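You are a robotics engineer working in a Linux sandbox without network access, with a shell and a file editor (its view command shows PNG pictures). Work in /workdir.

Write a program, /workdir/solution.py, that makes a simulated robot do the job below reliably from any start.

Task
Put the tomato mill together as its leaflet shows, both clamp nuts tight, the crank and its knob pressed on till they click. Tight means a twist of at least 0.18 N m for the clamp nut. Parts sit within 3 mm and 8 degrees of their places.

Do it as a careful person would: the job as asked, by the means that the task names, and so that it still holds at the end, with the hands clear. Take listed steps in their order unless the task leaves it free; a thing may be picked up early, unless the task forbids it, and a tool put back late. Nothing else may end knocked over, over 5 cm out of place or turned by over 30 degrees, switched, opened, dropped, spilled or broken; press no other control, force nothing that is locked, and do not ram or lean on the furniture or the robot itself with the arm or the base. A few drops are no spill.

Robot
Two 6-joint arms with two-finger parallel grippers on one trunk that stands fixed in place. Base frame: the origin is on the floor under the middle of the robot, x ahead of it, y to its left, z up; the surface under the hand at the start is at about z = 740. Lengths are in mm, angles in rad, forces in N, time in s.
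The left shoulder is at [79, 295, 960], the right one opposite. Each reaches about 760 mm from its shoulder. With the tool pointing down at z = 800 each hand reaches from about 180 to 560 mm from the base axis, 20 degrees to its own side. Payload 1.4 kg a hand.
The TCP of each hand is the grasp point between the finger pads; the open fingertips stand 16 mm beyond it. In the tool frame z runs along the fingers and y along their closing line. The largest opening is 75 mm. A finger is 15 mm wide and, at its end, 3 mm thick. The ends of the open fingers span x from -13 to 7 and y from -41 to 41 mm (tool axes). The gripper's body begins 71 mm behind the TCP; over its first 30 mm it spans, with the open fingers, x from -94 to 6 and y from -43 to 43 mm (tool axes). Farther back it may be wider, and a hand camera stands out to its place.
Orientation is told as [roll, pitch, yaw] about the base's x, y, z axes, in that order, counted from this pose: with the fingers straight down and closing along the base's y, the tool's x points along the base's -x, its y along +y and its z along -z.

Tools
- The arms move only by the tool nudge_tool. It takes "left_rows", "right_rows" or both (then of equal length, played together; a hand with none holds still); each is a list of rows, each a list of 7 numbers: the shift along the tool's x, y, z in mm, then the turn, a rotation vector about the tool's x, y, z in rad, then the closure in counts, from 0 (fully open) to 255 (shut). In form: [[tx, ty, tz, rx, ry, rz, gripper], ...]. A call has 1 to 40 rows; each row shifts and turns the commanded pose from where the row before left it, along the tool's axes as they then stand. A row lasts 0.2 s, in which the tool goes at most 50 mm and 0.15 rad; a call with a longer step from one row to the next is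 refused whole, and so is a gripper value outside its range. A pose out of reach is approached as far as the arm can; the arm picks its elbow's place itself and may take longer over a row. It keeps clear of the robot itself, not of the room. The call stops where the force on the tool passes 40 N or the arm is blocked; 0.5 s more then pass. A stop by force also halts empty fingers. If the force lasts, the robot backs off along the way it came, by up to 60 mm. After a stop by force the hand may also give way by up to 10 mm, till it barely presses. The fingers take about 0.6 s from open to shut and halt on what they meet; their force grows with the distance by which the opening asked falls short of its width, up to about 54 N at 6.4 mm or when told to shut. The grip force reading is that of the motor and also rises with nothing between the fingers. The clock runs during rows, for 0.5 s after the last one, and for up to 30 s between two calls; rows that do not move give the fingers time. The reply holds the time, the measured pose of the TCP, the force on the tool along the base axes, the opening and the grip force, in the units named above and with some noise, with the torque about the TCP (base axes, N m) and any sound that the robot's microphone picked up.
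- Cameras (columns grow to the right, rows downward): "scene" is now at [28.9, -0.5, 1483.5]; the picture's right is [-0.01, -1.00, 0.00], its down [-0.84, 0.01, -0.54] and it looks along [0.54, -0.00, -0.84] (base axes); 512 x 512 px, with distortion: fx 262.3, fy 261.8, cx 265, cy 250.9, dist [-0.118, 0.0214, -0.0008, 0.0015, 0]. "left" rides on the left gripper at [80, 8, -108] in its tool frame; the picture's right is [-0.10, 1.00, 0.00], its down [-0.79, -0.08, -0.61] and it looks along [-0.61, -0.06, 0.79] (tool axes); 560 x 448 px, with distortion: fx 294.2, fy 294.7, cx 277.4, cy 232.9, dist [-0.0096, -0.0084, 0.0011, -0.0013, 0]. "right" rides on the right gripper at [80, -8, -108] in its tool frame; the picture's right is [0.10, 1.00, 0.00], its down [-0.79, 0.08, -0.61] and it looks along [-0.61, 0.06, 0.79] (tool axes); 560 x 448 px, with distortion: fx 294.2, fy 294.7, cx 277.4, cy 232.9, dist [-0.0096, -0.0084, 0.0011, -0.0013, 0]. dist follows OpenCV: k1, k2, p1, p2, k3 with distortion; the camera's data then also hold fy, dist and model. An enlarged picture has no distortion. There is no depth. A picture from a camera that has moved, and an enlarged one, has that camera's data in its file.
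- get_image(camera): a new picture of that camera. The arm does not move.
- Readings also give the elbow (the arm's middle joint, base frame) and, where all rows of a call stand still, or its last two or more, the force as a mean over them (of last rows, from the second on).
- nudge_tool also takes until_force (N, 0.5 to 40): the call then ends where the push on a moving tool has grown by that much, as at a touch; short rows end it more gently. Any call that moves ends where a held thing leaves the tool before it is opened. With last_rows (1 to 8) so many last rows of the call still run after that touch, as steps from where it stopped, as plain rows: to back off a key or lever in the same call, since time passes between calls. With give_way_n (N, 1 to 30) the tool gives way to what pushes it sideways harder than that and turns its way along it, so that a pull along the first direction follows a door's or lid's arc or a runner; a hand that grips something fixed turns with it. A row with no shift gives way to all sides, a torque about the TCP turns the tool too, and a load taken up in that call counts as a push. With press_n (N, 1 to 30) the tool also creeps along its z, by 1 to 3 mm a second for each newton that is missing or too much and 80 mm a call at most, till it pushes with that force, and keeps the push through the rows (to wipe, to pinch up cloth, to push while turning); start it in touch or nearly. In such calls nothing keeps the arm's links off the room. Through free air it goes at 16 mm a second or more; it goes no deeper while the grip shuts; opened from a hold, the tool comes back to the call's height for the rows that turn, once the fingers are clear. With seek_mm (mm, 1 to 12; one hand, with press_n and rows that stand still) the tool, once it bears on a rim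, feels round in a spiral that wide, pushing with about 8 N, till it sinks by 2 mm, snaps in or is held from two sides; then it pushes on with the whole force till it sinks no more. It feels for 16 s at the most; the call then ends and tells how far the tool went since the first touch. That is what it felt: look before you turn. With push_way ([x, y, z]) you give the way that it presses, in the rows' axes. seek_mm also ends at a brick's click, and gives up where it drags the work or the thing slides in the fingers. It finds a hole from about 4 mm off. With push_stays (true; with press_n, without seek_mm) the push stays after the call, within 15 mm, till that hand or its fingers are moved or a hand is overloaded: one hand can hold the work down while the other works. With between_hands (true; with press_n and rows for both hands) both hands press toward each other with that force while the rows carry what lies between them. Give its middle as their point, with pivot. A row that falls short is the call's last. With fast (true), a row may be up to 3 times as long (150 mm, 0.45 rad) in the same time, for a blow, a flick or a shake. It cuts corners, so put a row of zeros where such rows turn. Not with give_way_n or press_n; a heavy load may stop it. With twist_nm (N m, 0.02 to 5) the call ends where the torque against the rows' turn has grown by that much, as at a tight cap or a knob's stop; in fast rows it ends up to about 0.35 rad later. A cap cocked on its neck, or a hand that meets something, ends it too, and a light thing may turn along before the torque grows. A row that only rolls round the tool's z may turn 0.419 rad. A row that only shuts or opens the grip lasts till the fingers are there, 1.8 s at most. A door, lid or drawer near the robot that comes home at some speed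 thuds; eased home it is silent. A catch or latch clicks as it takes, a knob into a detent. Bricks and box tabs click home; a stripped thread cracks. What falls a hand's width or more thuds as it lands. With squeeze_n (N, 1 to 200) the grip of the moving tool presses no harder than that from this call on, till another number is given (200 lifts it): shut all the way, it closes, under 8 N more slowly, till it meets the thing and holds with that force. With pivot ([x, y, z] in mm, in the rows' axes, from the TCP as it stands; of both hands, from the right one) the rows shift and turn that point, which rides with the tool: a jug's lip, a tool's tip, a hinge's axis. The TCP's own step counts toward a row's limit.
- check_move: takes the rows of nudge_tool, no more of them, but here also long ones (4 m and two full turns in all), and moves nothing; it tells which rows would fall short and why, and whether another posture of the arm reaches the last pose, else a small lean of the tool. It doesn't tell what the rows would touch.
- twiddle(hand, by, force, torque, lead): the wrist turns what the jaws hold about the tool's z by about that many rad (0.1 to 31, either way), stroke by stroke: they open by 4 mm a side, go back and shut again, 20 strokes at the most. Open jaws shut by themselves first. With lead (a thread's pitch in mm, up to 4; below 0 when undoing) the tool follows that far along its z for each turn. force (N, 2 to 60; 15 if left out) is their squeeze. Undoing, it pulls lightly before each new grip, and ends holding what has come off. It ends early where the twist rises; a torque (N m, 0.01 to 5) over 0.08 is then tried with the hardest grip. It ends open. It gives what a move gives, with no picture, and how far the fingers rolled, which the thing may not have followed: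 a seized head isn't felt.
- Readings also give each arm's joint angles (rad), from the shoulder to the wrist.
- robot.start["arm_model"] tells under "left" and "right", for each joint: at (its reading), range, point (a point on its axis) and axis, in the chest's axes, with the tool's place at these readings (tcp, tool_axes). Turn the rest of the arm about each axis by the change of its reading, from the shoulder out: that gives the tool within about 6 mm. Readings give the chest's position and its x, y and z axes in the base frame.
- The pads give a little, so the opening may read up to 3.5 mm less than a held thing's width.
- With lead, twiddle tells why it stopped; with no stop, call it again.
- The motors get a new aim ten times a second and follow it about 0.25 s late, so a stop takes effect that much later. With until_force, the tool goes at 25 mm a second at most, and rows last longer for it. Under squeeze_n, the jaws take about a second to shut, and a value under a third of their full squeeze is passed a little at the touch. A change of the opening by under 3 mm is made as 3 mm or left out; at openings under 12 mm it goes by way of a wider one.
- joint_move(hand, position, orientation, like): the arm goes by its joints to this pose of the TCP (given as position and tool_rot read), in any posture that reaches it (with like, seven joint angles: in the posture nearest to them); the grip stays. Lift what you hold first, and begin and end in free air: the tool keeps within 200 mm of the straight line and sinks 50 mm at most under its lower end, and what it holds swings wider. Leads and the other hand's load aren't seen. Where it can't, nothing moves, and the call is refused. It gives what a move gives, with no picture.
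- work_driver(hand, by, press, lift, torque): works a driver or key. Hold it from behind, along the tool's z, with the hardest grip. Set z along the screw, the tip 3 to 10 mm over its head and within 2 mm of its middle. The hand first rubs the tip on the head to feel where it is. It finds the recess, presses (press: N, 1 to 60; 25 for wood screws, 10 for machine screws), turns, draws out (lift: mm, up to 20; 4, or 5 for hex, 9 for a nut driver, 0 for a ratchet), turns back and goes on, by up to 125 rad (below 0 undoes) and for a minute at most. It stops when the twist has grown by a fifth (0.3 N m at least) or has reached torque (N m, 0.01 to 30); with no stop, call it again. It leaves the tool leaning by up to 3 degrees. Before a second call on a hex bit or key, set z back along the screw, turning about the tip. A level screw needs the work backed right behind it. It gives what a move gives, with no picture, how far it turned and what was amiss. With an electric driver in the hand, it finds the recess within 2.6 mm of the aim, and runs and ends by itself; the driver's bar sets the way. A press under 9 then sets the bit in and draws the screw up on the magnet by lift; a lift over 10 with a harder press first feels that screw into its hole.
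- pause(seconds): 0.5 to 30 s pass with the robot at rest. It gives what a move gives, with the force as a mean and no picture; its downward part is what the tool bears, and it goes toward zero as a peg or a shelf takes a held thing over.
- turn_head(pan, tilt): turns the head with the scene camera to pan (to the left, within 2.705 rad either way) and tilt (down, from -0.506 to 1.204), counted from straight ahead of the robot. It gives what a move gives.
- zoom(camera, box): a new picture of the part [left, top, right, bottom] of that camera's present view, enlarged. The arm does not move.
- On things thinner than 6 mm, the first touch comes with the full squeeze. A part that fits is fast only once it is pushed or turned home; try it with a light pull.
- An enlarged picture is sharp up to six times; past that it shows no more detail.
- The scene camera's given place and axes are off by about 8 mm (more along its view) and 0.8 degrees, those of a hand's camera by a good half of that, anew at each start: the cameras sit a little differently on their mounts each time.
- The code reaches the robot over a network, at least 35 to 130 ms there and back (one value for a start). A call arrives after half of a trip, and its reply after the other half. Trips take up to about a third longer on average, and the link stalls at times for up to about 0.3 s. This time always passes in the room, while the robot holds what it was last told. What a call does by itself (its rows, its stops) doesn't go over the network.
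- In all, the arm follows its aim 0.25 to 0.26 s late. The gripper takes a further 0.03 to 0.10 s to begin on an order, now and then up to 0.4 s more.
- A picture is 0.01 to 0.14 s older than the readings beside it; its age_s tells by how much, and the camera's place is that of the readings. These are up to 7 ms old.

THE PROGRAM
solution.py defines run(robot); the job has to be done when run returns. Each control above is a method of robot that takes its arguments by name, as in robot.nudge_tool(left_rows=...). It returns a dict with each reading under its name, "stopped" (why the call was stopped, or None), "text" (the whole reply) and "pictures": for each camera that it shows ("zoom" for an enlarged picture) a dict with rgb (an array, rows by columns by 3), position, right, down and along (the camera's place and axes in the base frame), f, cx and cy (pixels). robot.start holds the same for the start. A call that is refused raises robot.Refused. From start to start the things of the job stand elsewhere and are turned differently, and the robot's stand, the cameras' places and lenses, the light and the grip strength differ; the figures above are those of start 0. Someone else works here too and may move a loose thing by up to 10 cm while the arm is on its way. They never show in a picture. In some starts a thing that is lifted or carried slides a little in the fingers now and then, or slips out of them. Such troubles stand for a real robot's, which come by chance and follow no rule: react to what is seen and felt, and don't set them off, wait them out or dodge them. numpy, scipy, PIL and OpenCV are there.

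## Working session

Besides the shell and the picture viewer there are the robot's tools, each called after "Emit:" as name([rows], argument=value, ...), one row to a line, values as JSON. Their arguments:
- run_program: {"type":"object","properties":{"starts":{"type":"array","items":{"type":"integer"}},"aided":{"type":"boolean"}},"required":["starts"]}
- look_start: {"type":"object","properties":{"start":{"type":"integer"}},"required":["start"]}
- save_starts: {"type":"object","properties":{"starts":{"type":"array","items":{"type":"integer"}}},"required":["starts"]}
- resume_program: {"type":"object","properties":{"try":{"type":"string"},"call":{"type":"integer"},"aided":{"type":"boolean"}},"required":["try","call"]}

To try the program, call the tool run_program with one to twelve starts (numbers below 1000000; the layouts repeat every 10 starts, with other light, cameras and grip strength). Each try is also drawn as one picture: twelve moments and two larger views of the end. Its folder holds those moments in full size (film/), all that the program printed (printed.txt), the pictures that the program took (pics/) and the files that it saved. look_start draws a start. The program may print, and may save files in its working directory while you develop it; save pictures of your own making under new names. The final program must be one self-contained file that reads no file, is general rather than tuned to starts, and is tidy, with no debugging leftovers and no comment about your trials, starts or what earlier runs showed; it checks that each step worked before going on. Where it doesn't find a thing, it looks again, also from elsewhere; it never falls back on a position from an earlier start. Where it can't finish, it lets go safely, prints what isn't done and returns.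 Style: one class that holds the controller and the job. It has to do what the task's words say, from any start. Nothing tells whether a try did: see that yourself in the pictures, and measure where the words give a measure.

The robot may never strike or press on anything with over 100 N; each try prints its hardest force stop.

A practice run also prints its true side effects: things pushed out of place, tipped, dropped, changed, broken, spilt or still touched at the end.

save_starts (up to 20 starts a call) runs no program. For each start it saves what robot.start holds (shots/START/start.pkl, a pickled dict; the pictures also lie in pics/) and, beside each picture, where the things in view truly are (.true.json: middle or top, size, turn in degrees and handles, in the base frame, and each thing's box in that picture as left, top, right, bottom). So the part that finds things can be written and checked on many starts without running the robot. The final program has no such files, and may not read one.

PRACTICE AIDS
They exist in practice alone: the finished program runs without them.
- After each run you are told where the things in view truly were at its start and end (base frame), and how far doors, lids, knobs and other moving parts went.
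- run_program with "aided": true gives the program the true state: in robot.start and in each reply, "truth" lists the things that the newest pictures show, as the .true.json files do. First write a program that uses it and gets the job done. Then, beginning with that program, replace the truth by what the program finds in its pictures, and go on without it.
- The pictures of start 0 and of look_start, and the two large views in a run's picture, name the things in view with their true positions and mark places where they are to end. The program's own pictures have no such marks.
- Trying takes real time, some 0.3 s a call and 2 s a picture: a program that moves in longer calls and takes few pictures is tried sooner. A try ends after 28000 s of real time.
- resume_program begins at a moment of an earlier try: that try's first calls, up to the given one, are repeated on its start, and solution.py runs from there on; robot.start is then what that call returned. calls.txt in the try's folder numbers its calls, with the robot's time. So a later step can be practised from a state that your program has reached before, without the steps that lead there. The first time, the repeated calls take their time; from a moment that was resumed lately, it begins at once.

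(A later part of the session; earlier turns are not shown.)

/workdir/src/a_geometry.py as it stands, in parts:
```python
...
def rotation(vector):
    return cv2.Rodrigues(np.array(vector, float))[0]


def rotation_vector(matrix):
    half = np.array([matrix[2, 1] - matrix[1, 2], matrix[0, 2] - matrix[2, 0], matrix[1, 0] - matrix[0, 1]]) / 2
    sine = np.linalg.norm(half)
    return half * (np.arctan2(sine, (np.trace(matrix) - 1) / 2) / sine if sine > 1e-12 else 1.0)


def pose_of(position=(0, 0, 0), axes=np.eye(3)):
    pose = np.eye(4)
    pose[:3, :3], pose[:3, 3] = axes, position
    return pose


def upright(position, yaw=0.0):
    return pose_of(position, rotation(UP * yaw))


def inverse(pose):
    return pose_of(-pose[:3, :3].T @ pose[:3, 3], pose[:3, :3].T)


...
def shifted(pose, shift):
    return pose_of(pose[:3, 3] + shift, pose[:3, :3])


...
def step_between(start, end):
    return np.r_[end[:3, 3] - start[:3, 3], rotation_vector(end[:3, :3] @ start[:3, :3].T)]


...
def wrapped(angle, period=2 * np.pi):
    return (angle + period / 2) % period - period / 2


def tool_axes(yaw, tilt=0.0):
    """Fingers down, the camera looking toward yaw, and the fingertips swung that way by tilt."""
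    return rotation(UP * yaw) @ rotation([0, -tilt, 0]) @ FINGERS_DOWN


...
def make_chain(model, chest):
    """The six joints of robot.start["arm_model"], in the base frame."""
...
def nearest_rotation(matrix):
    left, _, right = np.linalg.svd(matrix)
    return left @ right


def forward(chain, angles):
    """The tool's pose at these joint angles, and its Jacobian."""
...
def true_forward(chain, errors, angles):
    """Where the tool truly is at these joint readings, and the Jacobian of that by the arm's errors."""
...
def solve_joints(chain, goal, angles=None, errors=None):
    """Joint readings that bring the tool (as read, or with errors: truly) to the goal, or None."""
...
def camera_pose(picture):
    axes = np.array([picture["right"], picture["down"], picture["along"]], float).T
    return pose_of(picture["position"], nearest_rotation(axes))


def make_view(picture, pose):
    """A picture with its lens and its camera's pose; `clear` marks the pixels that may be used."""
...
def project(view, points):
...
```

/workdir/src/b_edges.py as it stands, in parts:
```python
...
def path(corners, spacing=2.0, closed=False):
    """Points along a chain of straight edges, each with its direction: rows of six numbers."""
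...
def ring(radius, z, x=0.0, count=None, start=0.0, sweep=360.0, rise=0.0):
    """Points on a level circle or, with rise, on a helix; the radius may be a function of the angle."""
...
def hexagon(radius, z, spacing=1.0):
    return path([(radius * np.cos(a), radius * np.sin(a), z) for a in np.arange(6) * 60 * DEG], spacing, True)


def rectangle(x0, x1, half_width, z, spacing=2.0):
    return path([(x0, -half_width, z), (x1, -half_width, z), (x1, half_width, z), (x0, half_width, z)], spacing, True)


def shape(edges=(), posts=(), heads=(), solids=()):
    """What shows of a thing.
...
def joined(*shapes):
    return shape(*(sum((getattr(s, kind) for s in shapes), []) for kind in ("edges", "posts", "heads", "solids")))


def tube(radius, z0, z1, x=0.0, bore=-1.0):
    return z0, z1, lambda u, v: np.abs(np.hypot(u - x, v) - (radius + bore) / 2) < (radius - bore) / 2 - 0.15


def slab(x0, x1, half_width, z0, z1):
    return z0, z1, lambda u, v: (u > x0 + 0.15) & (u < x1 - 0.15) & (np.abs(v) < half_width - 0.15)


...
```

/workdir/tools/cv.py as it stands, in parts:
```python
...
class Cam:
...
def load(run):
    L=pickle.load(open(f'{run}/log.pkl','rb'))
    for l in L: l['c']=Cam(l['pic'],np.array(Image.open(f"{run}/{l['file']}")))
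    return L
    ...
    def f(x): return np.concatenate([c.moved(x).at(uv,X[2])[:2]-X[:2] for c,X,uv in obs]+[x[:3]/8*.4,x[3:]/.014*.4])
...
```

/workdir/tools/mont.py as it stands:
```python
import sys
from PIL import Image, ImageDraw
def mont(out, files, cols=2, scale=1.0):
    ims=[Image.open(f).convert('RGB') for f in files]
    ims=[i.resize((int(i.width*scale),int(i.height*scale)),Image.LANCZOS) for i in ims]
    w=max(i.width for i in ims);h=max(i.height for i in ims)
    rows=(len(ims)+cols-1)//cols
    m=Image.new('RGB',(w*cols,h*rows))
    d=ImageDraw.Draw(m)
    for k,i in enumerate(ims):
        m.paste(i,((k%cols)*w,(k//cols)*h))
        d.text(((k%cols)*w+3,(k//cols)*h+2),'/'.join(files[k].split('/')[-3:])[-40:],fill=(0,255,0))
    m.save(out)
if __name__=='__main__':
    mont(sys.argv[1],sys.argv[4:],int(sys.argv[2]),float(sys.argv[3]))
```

View /workdir/tmp/a.png

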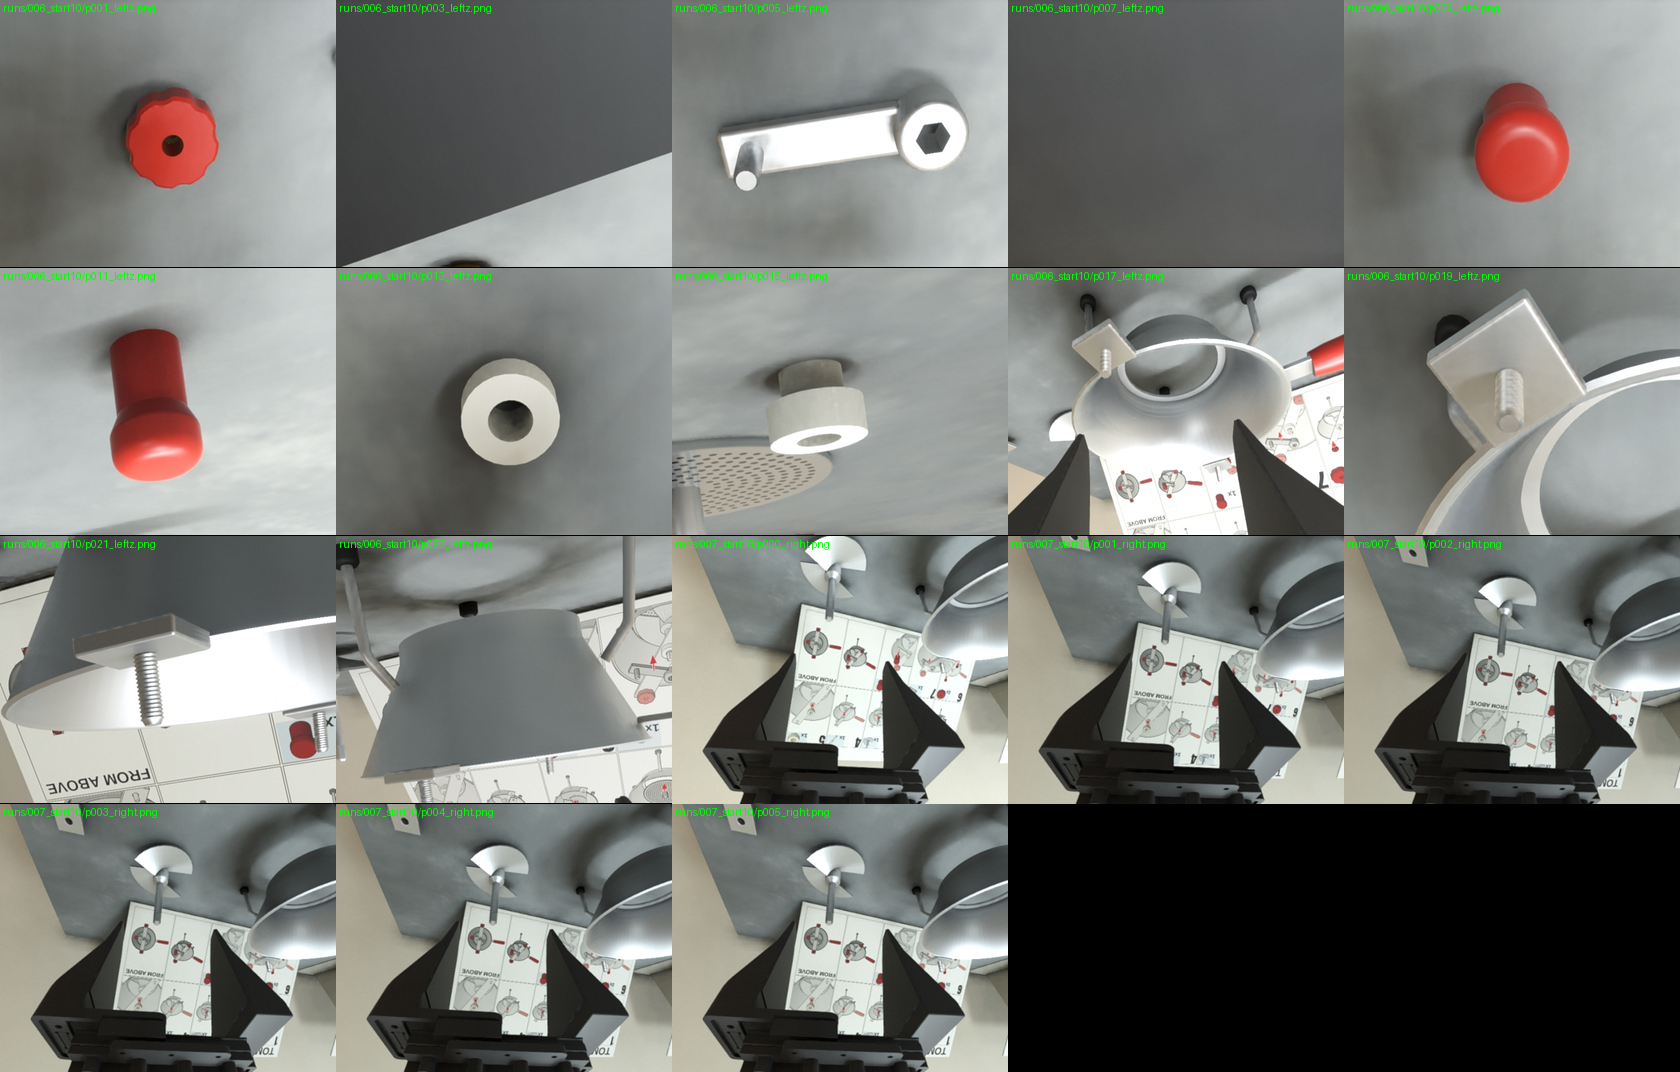

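```bash
cd /workdir && df -h . | tail -1; cat runs/005_start0/printed.txt | cut -c1-220 | tail -22; cat > tmp/k.py <<'E'
import sys; sys.path.insert(0,'tools')
from dv import *
from scipy.spatial.transform import Rotation as Rot
s=pickle.load(open('shots/0/start.pkl','rb'))
chest=pose_of(s['chest position'],np.array(s['chest axes']).T)
C={h:make_chain(s['arm_model'][h],chest) for h in HANDS}
L=pickle.load(open('runs/004_start0/log.pkl','rb'))
for l in L[5::4]:
    h=l['cam']
    if h=='scene': continue
    r=l['read']; T=pose_of(r[h+'_position'],Rot.from_euler('xyz',r[h+'_tool_rot']).as_matrix()@FINGERS_DOWN)
    q=np.array(r[h+'_joint angles'])[JOINTS]; t=time.time(); q2=solve_joints(C[h],T); t=time.time()-t
    print(h,step_between(forward(C[h],q)[0],T)*[1,1,1,57,57,57],None if q2 is None else (q2-q)*1000,round(t*1000,1), step_between(inverse(T)@camera_pose(l['pic']),inverse(pose_of(s[h+'_position'],Rot.from_euler('xyz',s[h+'_tool_rot']).as_matrix()@FINGERS_DOWN))@camera_pose(s['pictures'][h]))*[1,1,1,57,57,57])
c=C['right']
for z in (756,800,875,900,940,980):
  for roll in (0,60,100):
    o=[]
    for tilt in(-5,0,5,10,20,30,40,50):
        best=0
        for r in range(300,760,5):
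            q=solve_joints(c,pose_of([60+r,-300,z],tool_axes(roll*DEG,tilt*DEG)))
            if q is not None and (q>c.limits[:,0]+.02).all() and (q<c.limits[:,1]-.02).all() and q[2]>.8: best=r;qq=q
        o.append('%d%s'%(best,'e' if qq[2]<.86 else ' '))
    print(z,roll,o)
E
python3 tmp/k.py; python3 - <<'E'
import pickle
for i in range(20):
    s=pickle.load(open(f'/workdir/shots/{i}/start.pkl','rb')); print(i,s['chest position'],s['left_position'],s['right_position'],s['head pan, tilt'],s['pictures']['scene']['position'],s['pictures']['scene']['f'],s['pictures']['left']['f'])
E
```

```text
/dev/vda        252G  1.7G   80G   3% /
grip l t 7.9 cmd [300.  40. 880.] err [-1.1  0.  -0.2] rot [-0.11  0.17  0.11] F [-0.5, 0.1, 0.3] M [0.03, 0.0, -0.01] w 0.0 40.1 
grip l t 9.8 cmd [300.  40. 880.] err [-0.7 -0.8  0.2] rot [-0.11  0.11  0.11] F [-0.6, -0.4, -0.4] M [0.02, 0.0, 0.0] w 75.0 0.0 
 l t 29.6 cmd [472.  42. 910.] err [-1.2  2.3  0.7] rot [-0.2  -0.22  0.28] F [-3.4, 1.5, -1.6] M [-0.05, -0.06, 0.03] w 75.0 0.0 
grip l t 30.6 cmd [472.  42. 910.] err [-0.7  2.   0.8] rot [-0.29 -0.34  0.35] F [-0.9, 0.9, 0.0] M [-0.01, -0.02, 0.02] w 51.0 0.0 
 l t 31.6 cmd [472.  42. 863.] err [ 0.6 -0.2  3.8] rot [-0.14 -0.28  0.31] F [0.9, -0.7, -0.1] M [0.01, 0.07, -0.01] w 51.0 0.0 
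grip l t 33.3 cmd [472.  42. 863.] err [0.5 1.3 2.9] rot [-0.1  -0.1   0.45] F [-0.6, -0.2, 1.1] M [0.03, 0.09, 0.16] w 25.3 53.6 
 l t 34.7 cmd [472.  42. 866.] err [0.5 1.4 0.1] rot [-0.1  -0.1   0.56] F [0.3, -0.7, 0.4] M [0.02, 0.03, 0.1] w 25.3 53.5 
 l t 35.9 cmd [472.  42. 869.] err [ 0.3  1.  -2.8] rot [-0.1  -0.1   0.45] F [0.7, 0.3, -1.0] M [-0.07, 0.0, 0.06] w 25.3 54.0 
 l t 37.1 cmd [472.  42. 873.] err [ 0.   1.  -6.2] rot [-0.1   0.01  0.45] F [-1.2, 1.9, -2.3] M [-0.21, -0.03, 0.06] w 25.3 53.8 
 l t 38.2 cmd [472.  42. 878.] err [-0.9  1.  -8.2] rot [-0.02  0.42  0.5 ] F [-0.3, 1.0, -2.8] M [-0.15, -0.02, 0.06] w 25.3 53.4 
[{'name': 'tomato mill bowl', 'centre': [569.0, 98.0, 806.0], 'size': [275.0, 220.0, 130.0], 'yaw': -87.0, 'tilt': 1, 'foot_top_z': [739.0, 873.0]}]
 l t 39.7 cmd [450.  42. 875.] err [ 3.8  1.  -6.3] rot [-0.47  0.11  0.39] F [2.9, -1.7, -1.5] M [0.01, -0.04, -0.06] w 25.3 53.8 
 l t 41.3 cmd [420.  42. 875.] err [ 2.8  0.3 -6.2] rot [-0.48  0.16  0.39] F [2.6, -1.1, -2.0] M [-0.14, -0.06, 0.04] w 25.3 53.6 
 l t 42.8 cmd [390.  42. 875.] err [ 3.5 -0.5 -5.3] rot [-0.59  0.27  0.52] F [1.7, 0.6, -2.1] M [-0.14, -0.05, 0.02] w 25.3 54.4 
 l t 44.4 cmd [360.  42. 875.] err [ 4.4 -0.6 -5.3] rot [-0.47 -0.01  0.51] F [2.2, -0.6, -1.4] M [-0.11, -0.03, -0.01] w 25.3 53.9 
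[{'name': 'tomato mill bowl', 'centre': [463.0, 96.0, 805.0], 'size': [275.0, 220.0, 130.0], 'yaw': -88.0, 'tilt': 1, 'foot_top_z': [737.0, 874.0]}]
 l t 45.5 cmd [360.  42. 863.] err [ 2.1 -0.7  2.8] rot [ 0.02 -0.44  0.32] F [0.2, -0.1, 4.0] M [0.07, 0.0, 0.09] w 25.3 53.9 
grip l t 46.4 cmd [360.  42. 863.] err [ 1.9 -0.3  2.1] rot [ 0.12 -0.32  0.37] F [-0.3, 0.1, 0.7] M [0.0, 0.0, -0.02] w 51.5 0.1 
 l t 47.4 cmd [360.  42. 920.] err [ 1.8 -0.3 -4.6] rot [0.41 0.1  0.23] F [-0.3, -0.2, -1.2] M [0.02, -0.05, -0.01] w 51.5 0.0 
left [ 0.08 -0.2  -0.54 -0.04  0.04  0.06] [-0.08  1.13  0.91 -1.58 -0.89  0.94] 2.3 [ 0.28 -0.56  0.1   0.   -0.04 -0.05]
left [-0.15 -0.38 -0.7  -0.09  0.05  0.  ] [ 0.27  1.09  1.   -2.5  -1.72  0.31] 1.3 [ 1.04  0.54  0.1   0.01 -0.02 -0.13]
left [ 0.24  0.18 -0.6   0.05  0.05  0.02] [-0.65  1.76 -0.53 -0.01 -0.07 -0.24] 1.2 [ 0.26  0.2   0.09  0.04  0.01 -0.09]
left [-0.03  0.31 -0.62  0.11  0.    0.  ] [ 0.04  1.27  0.5  -0.05  0.79  0.06] 1.2 [ 0.44  0.4   0.24 -0.04  0.01 -0.09]
right [ 0.53  0.05 -0.15  0.   -0.04 -0.  ] [-0.47  1.39 -1.68 -0.3   0.28 -0.39] 1.1 [-0.15  0.2  -0.07  0.06  0.05 -0.03]
right [ 0.11 -0.29  0.14  0.02 -0.   -0.  ] [-0.69 -1.31  1.78 -0.8  -0.27 -0.61] 1.4 [-0.69 -0.16 -0.03  0.07 -0.02 -0.02]
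right [-0.43 -0.19 -0.01 -0.04 -0.01 -0.1 ] [ 0.29 -1.64  2.59 -0.75  1.45  1.61] 1.1 [-0.13  0.01 -0.09  0.09  0.04  0.09]
left [ 0.24 -0.28 -0.17 -0.02 -0.05  0.  ] [ 0.96 -0.43  0.96 -0.91 -0.78  0.99] 1.4 [ 0.34 -0.47 -0.18  0.04 -0.06 -0.16]
right [-0.21 -0.16 -0.25  0.05  0.04  0.05] [-0.99  0.89  0.37 -0.09 -0.11 -1.91] 1.4 [ 0.3  -0.28 -0.54 -0.02  0.05 -0.02]
756 0 ['450e', '470e', '490e', '510e', '555e', '595e', '635e', '670e']
756 60 ['475 ', '490e', '500e', '510e', '530 ', '550e', '570e', '585e']
756 100 ['520e', '520e', '515e', '510 ', '505e', '490e', '475e', '0e']
800 0 ['445e', '465e', '485e', '505e', '550e', '590e', '630e', '670e']
800 60 ['470 ', '485e', '495e', '505e', '525e', '545e', '565e', '585e']
800 100 ['515e', '515e', '510e', '505e', '500e', '485e', '470e', '0e']
875 0 ['425e', '445e', '465e', '485e', '530e', '575e', '620e', '660e']
875 60 ['455e', '465e', '475e', '485e', '510e', '530e', '550e', '570e']
875 100 ['495e', '495e', '490e', '485 ', '480e', '470e', '440 ', '0 ']
900 0 ['415e', '435e', '455e', '475e', '520e', '565e', '610e', '655e']
900 60 ['445e', '455e', '465e', '475e', '500e', '520e', '540e', '560e']
900 100 ['490e', '485e', '480e', '480e', '470e', '450 ', '415 ', '0 ']
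940 0 ['385 ', '420e', '440e', '460e', '505e', '550e', '595e', '640e']
940 60 ['425 ', '440e', '450e', '460e', '480e', '500e', '525e', '545e']
940 100 ['470e', '470e', '465e', '455 ', '435 ', '405 ', '0 ', '0 ']
980 0 ['330 ', '375 ', '415e', '435e', '480e', '530e', '575e', '625e']
980 60 ['375 ', '395 ', '415 ', '435e', '460e', '480e', '505e', '525e']
980 100 ['435 ', '425 ', '415 ', '405 ', '375 ', '310 ', '0 ', '0 ']
0 [-0.1, 0.1, 960.3] [322.6, 226.8, 1029.1] [393.3, -302.2, 884.0] [-0.007, 1.005] [ 2.8900e+01 -5.0000e-01  1.4835e+03] 262.3 294.2
1 [0.2, -0.1, 959.8] [266.2, 455.3, 1029.4] [257.3, -94.7, 1029.5] [-0.005, 1.002] [ 2.9100e+01 -4.0000e-01  1.4838e+03] 305.7 294.2
2 [-0.1, 0.1, 959.9] [306.1, 300.4, 1029.1] [289.5, -164.6, 1030.2] [-0.161, 1.004] [  28.   -12.  1483.6] 304.1 294.2
3 [-0.0, -0.1, 959.9] [295.9, 150.9, 1028.9] [398.8, -302.1, 884.0] [-0.063, 1.009] [  28.5   -4.6 1483.2] 282.9 294.2
4 [-0.0, 0.1, 959.8] [247.6, 117.2, 1029.9] [253.6, -95.3, 1029.5] [-0.058, 1.035] [  26.7   -4.2 1481.4] 312.5 294.2
5 [0.1, -0.0, 960.1] [298.4, 257.6, 1029.4] [399.3, -299.5, 883.8] [0.016, 1.051] [2.5600e+01 1.0000e+00 1.4802e+03] 293.9 294.2
6 [0.2, 0.1, 960.0] [305.5, 299.8, 1026.5] [247.1, -475.5, 1026.6] [-0.157, 1.005] [  28.1  -11.8 1483.6] 271.1 294.2
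7 [-0.0, -0.2, 960.1] [315.3, 241.1, 1030.2] [393.2, -299.6, 883.9] [0.012, 0.934] [3.3900e+01 9.0000e-01 1.4892e+03] 283.6 294.2
8 [-0.1, -0.1, 959.9] [251.8, 104.4, 1030.2] [250.8, -472.7, 1028.2] [0.0, 0.99] [ 3.0100e+01 -1.0000e-01  1.4847e+03] 286.4 294.2
9 [0.0, -0.0, 960.0] [256.7, 90.3, 1029.2] [245.4, -119.2, 1030.3] [-0.077, 1.005] [  28.7   -5.8 1483.5] 282.8 294.2
10 [0.2, -0.1, 960.0] [277.7, 184.5, 1029.7] [393.5, -302.3, 884.2] [0.016, 1.031] [2.7000e+01 1.1000e+00 1.4816e+03] 267.9 294.2
11 [-0.0, 0.1, 960.1] [305.8, 298.5, 1027.6] [257.4, -93.6, 1029.2] [-0.044, 1.009] [  28.7   -3.2 1483.3] 311.8 294.2
12 [-0.1, -0.0, 959.9] [258.2, 91.2, 1029.2] [248.2, -473.6, 1028.3] [-0.173, 0.888] [  35.4  -14.3 1492.7] 273.3 294.2
13 [-0.0, 0.0, 960.1] [291.3, 158.0, 1028.8] [399.3, -299.9, 884.0] [-0.061, 1.162] [  16.8   -3.8 1472.7] 254.1 294.2
14 [0.1, 0.2, 960.0] [295.7, 153.6, 1029.2] [272.9, -447.8, 1029.3] [-0.195, 1.031] [  25.7  -14.2 1481.6] 260.1 294.2
15 [0.0, 0.1, 959.9] [303.3, 251.7, 1029.5] [398.9, -300.8, 883.7] [0.188, 0.855] [  37.3   16.  1495.6] 244.7 294.2
16 [-0.0, -0.1, 960.0] [249.5, 109.5, 1030.0] [246.8, -475.6, 1026.9] [-0.066, 1.096] [  22.    -4.5 1477. ] 240.6 294.2
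17 [0.0, 0.0, 960.1] [290.1, 168.9, 1030.0] [393.1, -300.5, 884.4] [-0.019, 1.005] [ 2.8900e+01 -1.4000e+00  1.4835e+03] 277.7 294.2
18 [0.0, 0.0, 960.1] [247.1, 115.1, 1030.3] [294.2, -162.2, 1031.5] [-0.122, 1.049] [  25.2   -8.7 1480.3] 250.1 294.2
19 [-0.2, 0.1, 960.0] [247.0, 115.6, 1030.1] [249.7, -112.1, 1030.1] [-0.098, 1.009] [  28.3   -7.3 1483.3] 306.2 294.2
```

```bash
cd /workdir && cat runs/007_start10/printed.txt | cut -c1-220; python3 - <<'E'
import pickle
L=pickle.load(open('/workdir/runs/006_start10/log.pkl','rb'))
for l in L[::2]: print(l['file'],l['read'][l['cam']+'_joint angles'],l['read'][l['cam']+'_position'],l['pic']['age_s'])
L=pickle.load(open('/workdir/runs/007_start10/log.pkl','rb'))
for l in L: print(l['file'],l['pic']['position'],l['pic']['along'])
E
python3 tools/mont.py tmp/a.png 4 0.7 runs/007_start10/p00{0,1,3,6,7,8}*.png runs/007_start10/p01{2,3}*.png
```

```text
 r t 55.2 cmd [ 595.79 -131.14  903.63] err [ -3.79  -2.56 -11.83] rot [-0.87  1.96 -0.55] F [1.0, 0.6, 0.1] M [-0.07, 0.03, -0.03] w 74.9 0.1 
56.7 [ 595.2 -133.   893.1] [0.312, 1.148, 0.0, 0.41, 1.173, 1.637, 0.133] [4.7, 1.7, 0.0]
58.2 [ 594.  -133.4  890.9] [0.311, 1.148, 0.0, 0.419, 1.173, 1.637, 0.133] [5.0, 1.8, 0.6]
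59.7 [ 594.  -133.4  891. ] [0.311, 1.148, 0.0, 0.419, 1.173, 1.637, 0.133] [4.1, 3.4, -0.6]
61.6 [ 594.  -133.5  891. ] [0.311, 1.148, 0.0, 0.421, 1.173, 1.637, 0.133] [4.3, 1.3, 0.2]
65.6 [ 593.9 -133.7  891.2] [0.311, 1.147, 0.0, 0.421, 1.173, 1.637, 0.133] [3.6, 1.1, -0.4]
67.7 [ 593.9 -133.7  891.3] [0.311, 1.147, 0.0, 0.421, 1.173, 1.637, 0.133] [3.7, 2.1, 0.4]
 r t 70.1 cmd [ 496.44 -248.97  864.32] err [ -5.64  -1.23 -13.02] rot [-0.4   1.65 -0.62] F [-2.8, 0.8, -0.7] M [-0.01, -0.08, 0.01] w 74.9 0.1 
71.6 [ 493.4 -250.3  855.3] [0.117, 0.733, 0.0, 1.306, 0.948, 1.566, -0.045] [-1.7, 0.6, -0.5]
73.1 [ 493.5 -250.3  855.4] [0.117, 0.733, 0.0, 1.304, 0.948, 1.566, -0.045] [-1.1, -0.7, -2.0]
74.6 [ 493.7 -250.3  855.5] [0.117, 0.733, 0.0, 1.304, 0.948, 1.566, -0.045] [-2.1, -0.4, -0.6]
76.6 [ 493.9 -250.3  855.7] [0.117, 0.733, 0.0, 1.304, 0.948, 1.566, -0.045] [-2.1, -0.5, -1.1]
80.7 [ 494.2 -250.3  856.2] [0.117, 0.733, 0.0, 1.302, 0.948, 1.566, -0.045] [-1.3, 0.1, -0.3]
82.7 [ 494.4 -250.3  856.4] [0.117, 0.733, 0.0, 1.302, 0.949, 1.566, -0.045] [-1.2, -0.5, 0.1]
p000_left.png [0.539, 0.298, 0.0, 2.023, 0.812, 1.569, 0.197] [292.7, 150.2, 848.2] 0.084
p002_left.png [0.719, -0.368, 0.0, 2.752, 0.281, 1.749, 0.328] [228.2, 173.1, 836.9] 0.087
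p004_left.png [0.147, 0.161, 0.0, 2.196, 0.775, 1.569, 0.438] [295.3, 245.9, 849.4] 0.106
p006_left.png [0.684, -0.48, 0.0, 2.8, 0.461, 2.037, 0.894] [225.0, 222.7, 839.3] 0.104
p008_left.png [0.19, 0.483, 0.0, 1.709, 0.939, 1.581, 0.023] [389.6, 237.2, 858.9] 0.107
p010_left.png [0.209, -0.469, 0.0, 2.892, -0.021, 1.595, 0.023] [292.4, 254.0, 843.6] 0.115
p012_left.png [0.768, 1.264, 0.0, 0.339, 1.485, 1.587, -0.052] [414.3, -34.8, 849.6] 0.098
p014_left.png [0.67, 0.11, 0.0, 2.737, -0.635, 1.405, -0.124] [315.3, 69.3, 827.9] 0.095
p016_left.png [0.504, 0.66, 0.0, 1.213, 0.845, 1.634, 0.136] [493.6, 65.9, 916.2] 0.111
p018_left.png [0.524, 1.11, 0.0, 0.298, 1.506, 1.609, 0.161] [493.1, 49.4, 932.8] 0.116
p020_left.png [0.728, 0.017, 0.0, 2.429, -0.295, 1.885, 0.209] [387.1, 65.7, 908.7] 0.107
p022_left.png [0.634, 0.099, 0.0, 2.698, -0.761, 1.824, 0.129] [385.3, 105.7, 867.1] 0.112
p024_right.png [0.391, 0.841, 0.0, 1.15, 1.147, 1.573, 0.047] [449.4, -137.9, 850.4] 0.114
p026_right.png [0.438, -0.009, 0.0, 2.786, -0.504, 1.632, 0.058] [349.6, -172.7, 827.9] 0.096
p028_right.png [0.372, 0.389, 0.0, 2.122, -0.33, 1.724, 0.105] [518.2, -143.6, 868.3] 0.113
p030_right.png [0.316, 1.11, 0.0, 0.463, 1.157, 1.634, 0.122] [591.7, -131.3, 899.5] 0.112
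p032_right.png [0.316, 1.189, 0.0, 0.33, 1.222, 1.634, 0.122] [594.3, -131.0, 893.1] 0.102
p034_right.png [0.117, 0.693, 0.0, 1.302, 0.922, 1.552, -0.047] [504.2, -246.7, 872.7] 0.11
p036_right.png [0.126, 0.625, 0.0, 1.515, 1.026, 1.567, -0.052] [420.6, -255.9, 853.4] 0.101
p000_right.png [ 478.7 -160.5  956.9] [ 0.844   0.1957 -0.4992]
p001_right.png [ 481.4 -159.7  959.3] [ 0.8557  0.1988 -0.4777]
p002_right.png [ 480.4 -160.   958.1] [ 0.8524  0.1981 -0.4838]
p003_right.png [ 480.4 -160.   958.1] [ 0.8524  0.198  -0.4839]
p004_right.png [ 480.4 -160.1  958.2] [ 0.8524  0.1979 -0.4839]
p005_right.png [ 480.3 -160.2  958.4] [ 0.8524  0.1978 -0.484 ]
p006_scene.png [2.7000e+01 1.1000e+00 1.4816e+03] [ 0.5139  0.0079 -0.8578]
p007_right.png [ 398.  -273.6  946.4] [ 0.6968  0.1743 -0.6957]
p008_right.png [ 400.  -273.3  949. ] [ 0.7067  0.1753 -0.6855]
p009_right.png [ 400.1 -273.3  949.1] [ 0.7071  0.1753 -0.6851]
p010_right.png [ 400.1 -273.4  949.3] [ 0.7075  0.1753 -0.6847]
p011_right.png [ 400.3 -273.4  949.4] [ 0.708   0.1754 -0.6842]
p012_right.png [ 400.5 -273.5  949.7] [ 0.7089  0.1756 -0.6832]
p013_scene.png [2.7000e+01 1.1000e+00 1.4816e+03] [ 0.5139  0.0079 -0.8578]
```

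View /workdir/tmp/a.png

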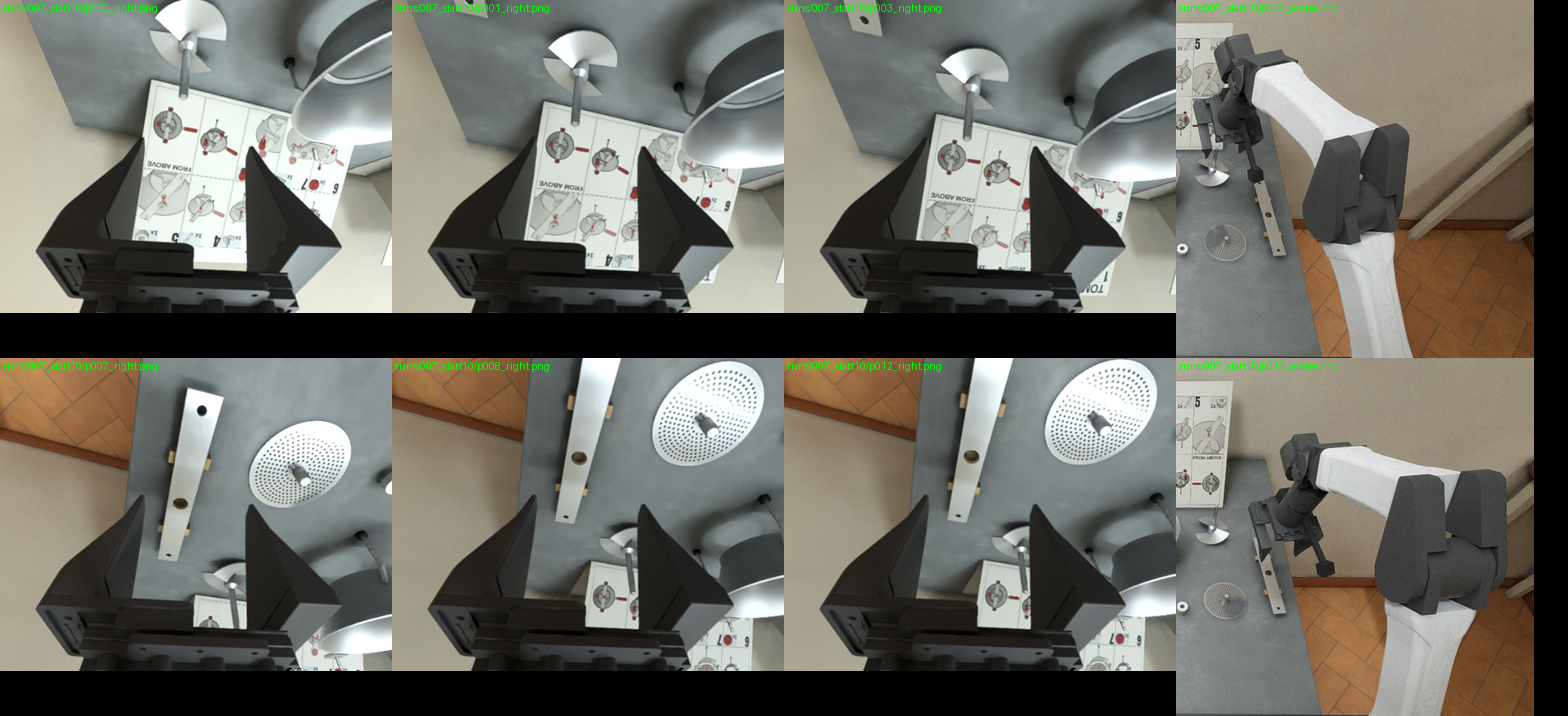

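```bash
cd /workdir
cat > src/c_parts.py <<'E'


# ---------------------------------------------------------------- the mill's parts and the fingers

STUD = 97.0     # from the bowl's axis to each stud
CRANK_ARM = 56.0


def knurl(radius):
    return lambda angle: radius - np.clip(1 - (wrapped(angle, 45 * DEG) / (12 * DEG)) ** 2, 0, 1)


def blade(start):
    low, high = (np.array([np.cos(a * DEG), np.sin(a * DEG), 0]) for a in (start, start + 140))
    return shape([ring(46, 2, start=start, sweep=140, rise=18),
                  path([12 * low + 2 * UP, 45 * low + 2 * UP]), path([12 * high + 20 * UP, 45 * high + 20 * UP])])


def tab(side):
    corners = [(side * 88, -13, 112), (side * 110, -13, 112), (side * 110, 13, 112), (side * 88, 13, 112)]
    return shape([path(corners), ring(2.2, 130, side * STUD)], [(side * STUD, 3, 113, 128)],
                 solids=[tube(3, 112, 129, side * STUD)])


def fingers(width):
    """The fingers and their slide as something that hides edges, in the tool's frame turned upright."""
    solids = [slab(-10, 94, 50, 62, 66)]
    for z in range(-16, 64, 8):
        back, thick = 8 + 0.85 * (z + 24), np.interp(z + 8, (-16, 12, 40, 64), (3.5, 8.5, 20.5, 33))
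        solids.append((z, z + 8, lambda u, v, back=back, thick=thick:
                       (u > -8) & (u < back) & (np.abs(np.abs(v) - (width + thick) / 2 - 0.5) < thick / 2)))
    return shape(solids=solids)


def finger_edges(width):
    edges = []
    for side in (-1, 1):
        for corners, spacing in (([(6.5, 2.07, 15), (6.5, 6.9, -12), (6.5, 18.6, -40)], 2.0),
                                 ([(6.5, 0.6, 14.45), (6.5, 1.6, 14.45)], 0.17),
                                 ([(5, 0, 16), (-6.2, 0, 16), (-36, 0, -24)], 2.0)):
            edges.append(path([(x, side * (width / 2 + out), z) for x, out, z in corners], spacing))
    return shape(edges)


def kind(core, rest, **facts):
    """core is the part of the shape that looks the same however the thing is turned."""
    return SimpleNamespace(core=core, form=joined(core, rest), **facts)


KINDS = {
    "bowl": kind(
        shape([ring(86.5, 110), ring(44.3, 40)], solids=[tube(86.5, 109, 110, bore=84)] + [
            tube(r + 6, z, z, bore=r) for z in range(46, 100, 4) for r in [51 + (z - 45) * 0.52]]),
        joined(tab(-1), tab(1)), period=180, height=130, radius=88, red=False),
    "disc": kind(
        shape([ring(50, 3), ring(4.3, 23)], [(0, 6, 4, 21)], solids=[tube(6, 3, 21.3)]), shape(),
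        period=0, height=23, radius=50, red=False),
    "paddle": kind(
        shape([ring(3.2, 97)], [(0, 5, 29, 84), (0, 11, 12, 24), (0, 4.6, 85, 95)],
              solids=[tube(5, 24, 94), tube(11, 0, 24)]),
        joined(blade(0), blade(180)), period=180, height=97, radius=46, red=False),
    "bar": kind(
        shape([ring(8.5, 5)]),
        shape([rectangle(-110, 110, 14, 5, 4.0), ring(4, 5, -STUD), ring(4, 5, STUD)],
              solids=[(0, 5, lambda u, v: (np.abs(u) < 110) & (np.abs(v) < 13.9) & (np.hypot(u, v) > 8.6)
                       & (np.hypot(np.abs(u) - STUD, v) > 4.1))]),
        period=180, height=5, radius=110, red=False),
    "bush": kind(
        shape([ring(12, 17), ring(5.5, 17), ring(12, 7), ring(7.8, 0)], [(0, 12, 7, 17)],
              solids=[tube(12, 7, 17, bore=5.5), tube(7.8, 0, 7, bore=5.5)]), shape(),
        period=0, height=17, radius=12, red=False),
    "nut": kind(
        shape([ring(13.1, 15), ring(3.3, 15), ring(13.6, 0.5)], [(0, 13.8, 1, 14)], solids=[tube(13.4, 0, 15)]),
        shape(), period=0, height=15, radius=14, red=True),
    "crank": kind(
        shape([ring(9.7, 14), ring(10, 0.5)], [(0, 10, 4, 13)], solids=[tube(10, 0, 13.9)]),
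        shape([hexagon(5.2, 14), path([(10, -7, 4), (66.5, -7, 4), (66.5, 7, 4), (10, 7, 4)]), ring(3, 27, CRANK_ARM)],
              [(CRANK_ARM, 4, 5, 26)], solids=[slab(0, 66.5, 7, 0, 4), tube(4, 4, 26, CRANK_ARM)]),
        period=360, height=27, radius=67, red=False),
    "knob": kind(
        shape([ring(11, 0.3)], [(0, 11, 1, 20)],
              [[(11, 20), (14, 26), (14, 34), (13.5, 36.3), (12.2, 38.2), (10.3, 39.5), (8, 40)]],
              [tube(11, 0, 20), tube(13.2, 25, 35)]), shape(),
        period=0, height=40, radius=14, red=True),
}
E
cat > src/m_robot.py <<'E'


# ---------------------------------------------------------------- the robot and its job

class MillAssembler:
    """The controller of both arms, and the job."""

    def __init__(self, robot):
        self.robot = robot
        self.reading = robot.start
        self.head_error = np.zeros(6)
        chest = pose_of(self.reading["chest position"], nearest_rotation(np.array(self.reading["chest axes"]).T))
        self.arms = []
        for name, side in zip(HANDS, (1, -1)):
            arm = SimpleNamespace(name=name, side=side, errors=np.zeros(len(ARM_SPREAD)), closure=0,
                                  chain=make_chain(self.reading["arm_model"][name], chest))
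            arm.aim = self.read_pose(arm)
            arm.mount = arm.given_mount = inverse(arm.aim) @ camera_pose(self.reading["pictures"][name])
            self.arms.append(arm)

    # ------------------------------------------------------------ readings and moves

    def read(self, arm, what):
        return np.array(self.reading[f"{arm.name}_{what}"], float)

    def read_pose(self, arm):
        roll, pitch, yaw = self.read(arm, "tool_rot")
        axes = rotation([0, 0, yaw]) @ rotation([0, pitch, 0]) @ rotation([roll, 0, 0]) @ FINGERS_DOWN
        return pose_of(self.read(arm, "position"), axes)

    def angles(self, arm, read_pose=None):
        """The joint angles, taken from the pose as read, which is steadier than their own readings."""
        rough = self.read(arm, "joint angles")[JOINTS]
        fine = solve_joints(arm.chain, self.read_pose(arm) if read_pose is None else read_pose, rough)
        return rough if fine is None else fine

    def tool(self, arm):
        return true_forward(arm.chain, arm.errors, self.angles(arm))[0]

    def send(self, arm, postures, **options):
        """Aims the joints at these postures, one a row.  Tells whether all rows were played."""
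        for first in range(0, len(postures), 40):
            rows = []
            for posture in postures[first:first + 40]:
                pose = forward(arm.chain, posture)[0]
                step, arm.aim = inverse(arm.aim) @ pose, pose
                rows.append(np.r_[step[:3, 3], rotation_vector(step[:3, :3])].round(6).tolist() + [arm.closure])
            self.reading = self.robot.nudge_tool(**{f"{arm.name}_rows": rows}, **options)
            if self.reading["stopped"]:
                arm.aim = self.read_pose(arm)
                return False
        return True
E
cat > build.sh <<'E'
#!/bin/sh
# ./build.sh            -> final solution.py ; ./build.sh exp/x.py -> dev build
cd /workdir
if [ -z "$1" ]; then cat src/[a-y]_*.py > solution.py; else cat src/[a-y]_*.py src/z_dev.py "$@" > solution.py; fi
python3 -m py_compile solution.py && wc -l solution.py
E
cat > src/z_dev.py <<'E'

import pickle, time, sys
np.set_printoptions(precision=2, suppress=True, linewidth=220)
class Recorder:
    def __init__(s, robot):
        s.r=robot; s.start=robot.start; s.Refused=robot.Refused; s.f=open('rec.pkl','wb'); s.n=0; s.put('start',{},robot.start)
    def put(s,name,kw,rep):
        rep=dict(rep); rep['pictures']={k:dict(v,rgb=cv2.imencode('.png',np.asarray(v['rgb']),[cv2.IMWRITE_PNG_COMPRESSION,1])[1]) for k,v in rep.get('pictures',{}).items()}
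        pickle.dump((name,kw,rep),s.f); s.f.flush()
    def __getattr__(s,name):
        def call(**kw):
            rep=getattr(s.r,name)(**kw); s.n+=1; s.put(name,kw,rep); s.last=rep; return rep
        return call
E
cat > exp/d1.py <<'E'
def run(robot):
    robot=Recorder(robot); m=MillAssembler(robot); L,R=m.arms
    def go(a,x,y,z,yaw,tilt):
        q1=solve_joints(a.chain,pose_of([x,a.side*y,z],tool_axes(a.side*yaw*DEG,tilt*DEG))); q0=m.angles(a,a.aim)
        d=step_between(a.aim,forward(a.chain,q1)[0]); n=int(max(np.linalg.norm(d[:3])/32,np.linalg.norm(d[3:])/.11))+1
        m.send(a,[q0+(q1-q0)*(i+1)/n for i in range(n)]); return q1
    for a in m.arms: go(a,250,450,1000,30,0)
    m.reading=robot.turn_head(pan=0.0,tilt=1.05)
    p=robot.get_image(camera='scene')['pictures']['scene']; v=make_view(p,camera_pose(p))
    for x in (350,620):
        for y in (290,0,-290):
            u=project(v,np.array([[x+a*150,y+b*165,740] for a in(-1,1) for b in(-1,1)])); c=(u.min(0)+u.max(0))/2; h=np.ptp(u,axis=0).max()/2
            robot.zoom(camera='scene',box=[int(k) for k in np.r_[c-h,c+h]])
    for a in m.arms:
        for i,P in enumerate([(330,230,940,-20,0),(330,130,940,-100,5),(380,70,930,-40,0),(360,60,940,30,5),(420,110,950,-30,35),(520,200,940,-10,22),(555,200,940,-10,20),(300,200,930,-50,-5)]):
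            q=go(a,*P); robot.get_image(camera=a.name)
            if i in(2,6,7): m.reading=robot.pause(seconds=1.5); robot.get_image(camera=a.name)
        if a is R or True:
            T=pose_of([400,a.side*90,925],tool_axes(-a.side*30*DEG,0)); q=go(a,400,90,925,-30,0)
            rng=np.random.default_rng(1)
            for k in range(14):
                s=[.5,1,2,4][k%4]; T2=shifted(T,rng.normal(size=3)*s); q=solve_joints(a.chain,T2,q); m.send(a,[q])
                if k%5==4: m.send(a,[q,q,q])
        go(a,250,450,1000,30,0)
E
./build.sh exp/d1.py
```

```text
bash: ./build.sh: Permission denied
```

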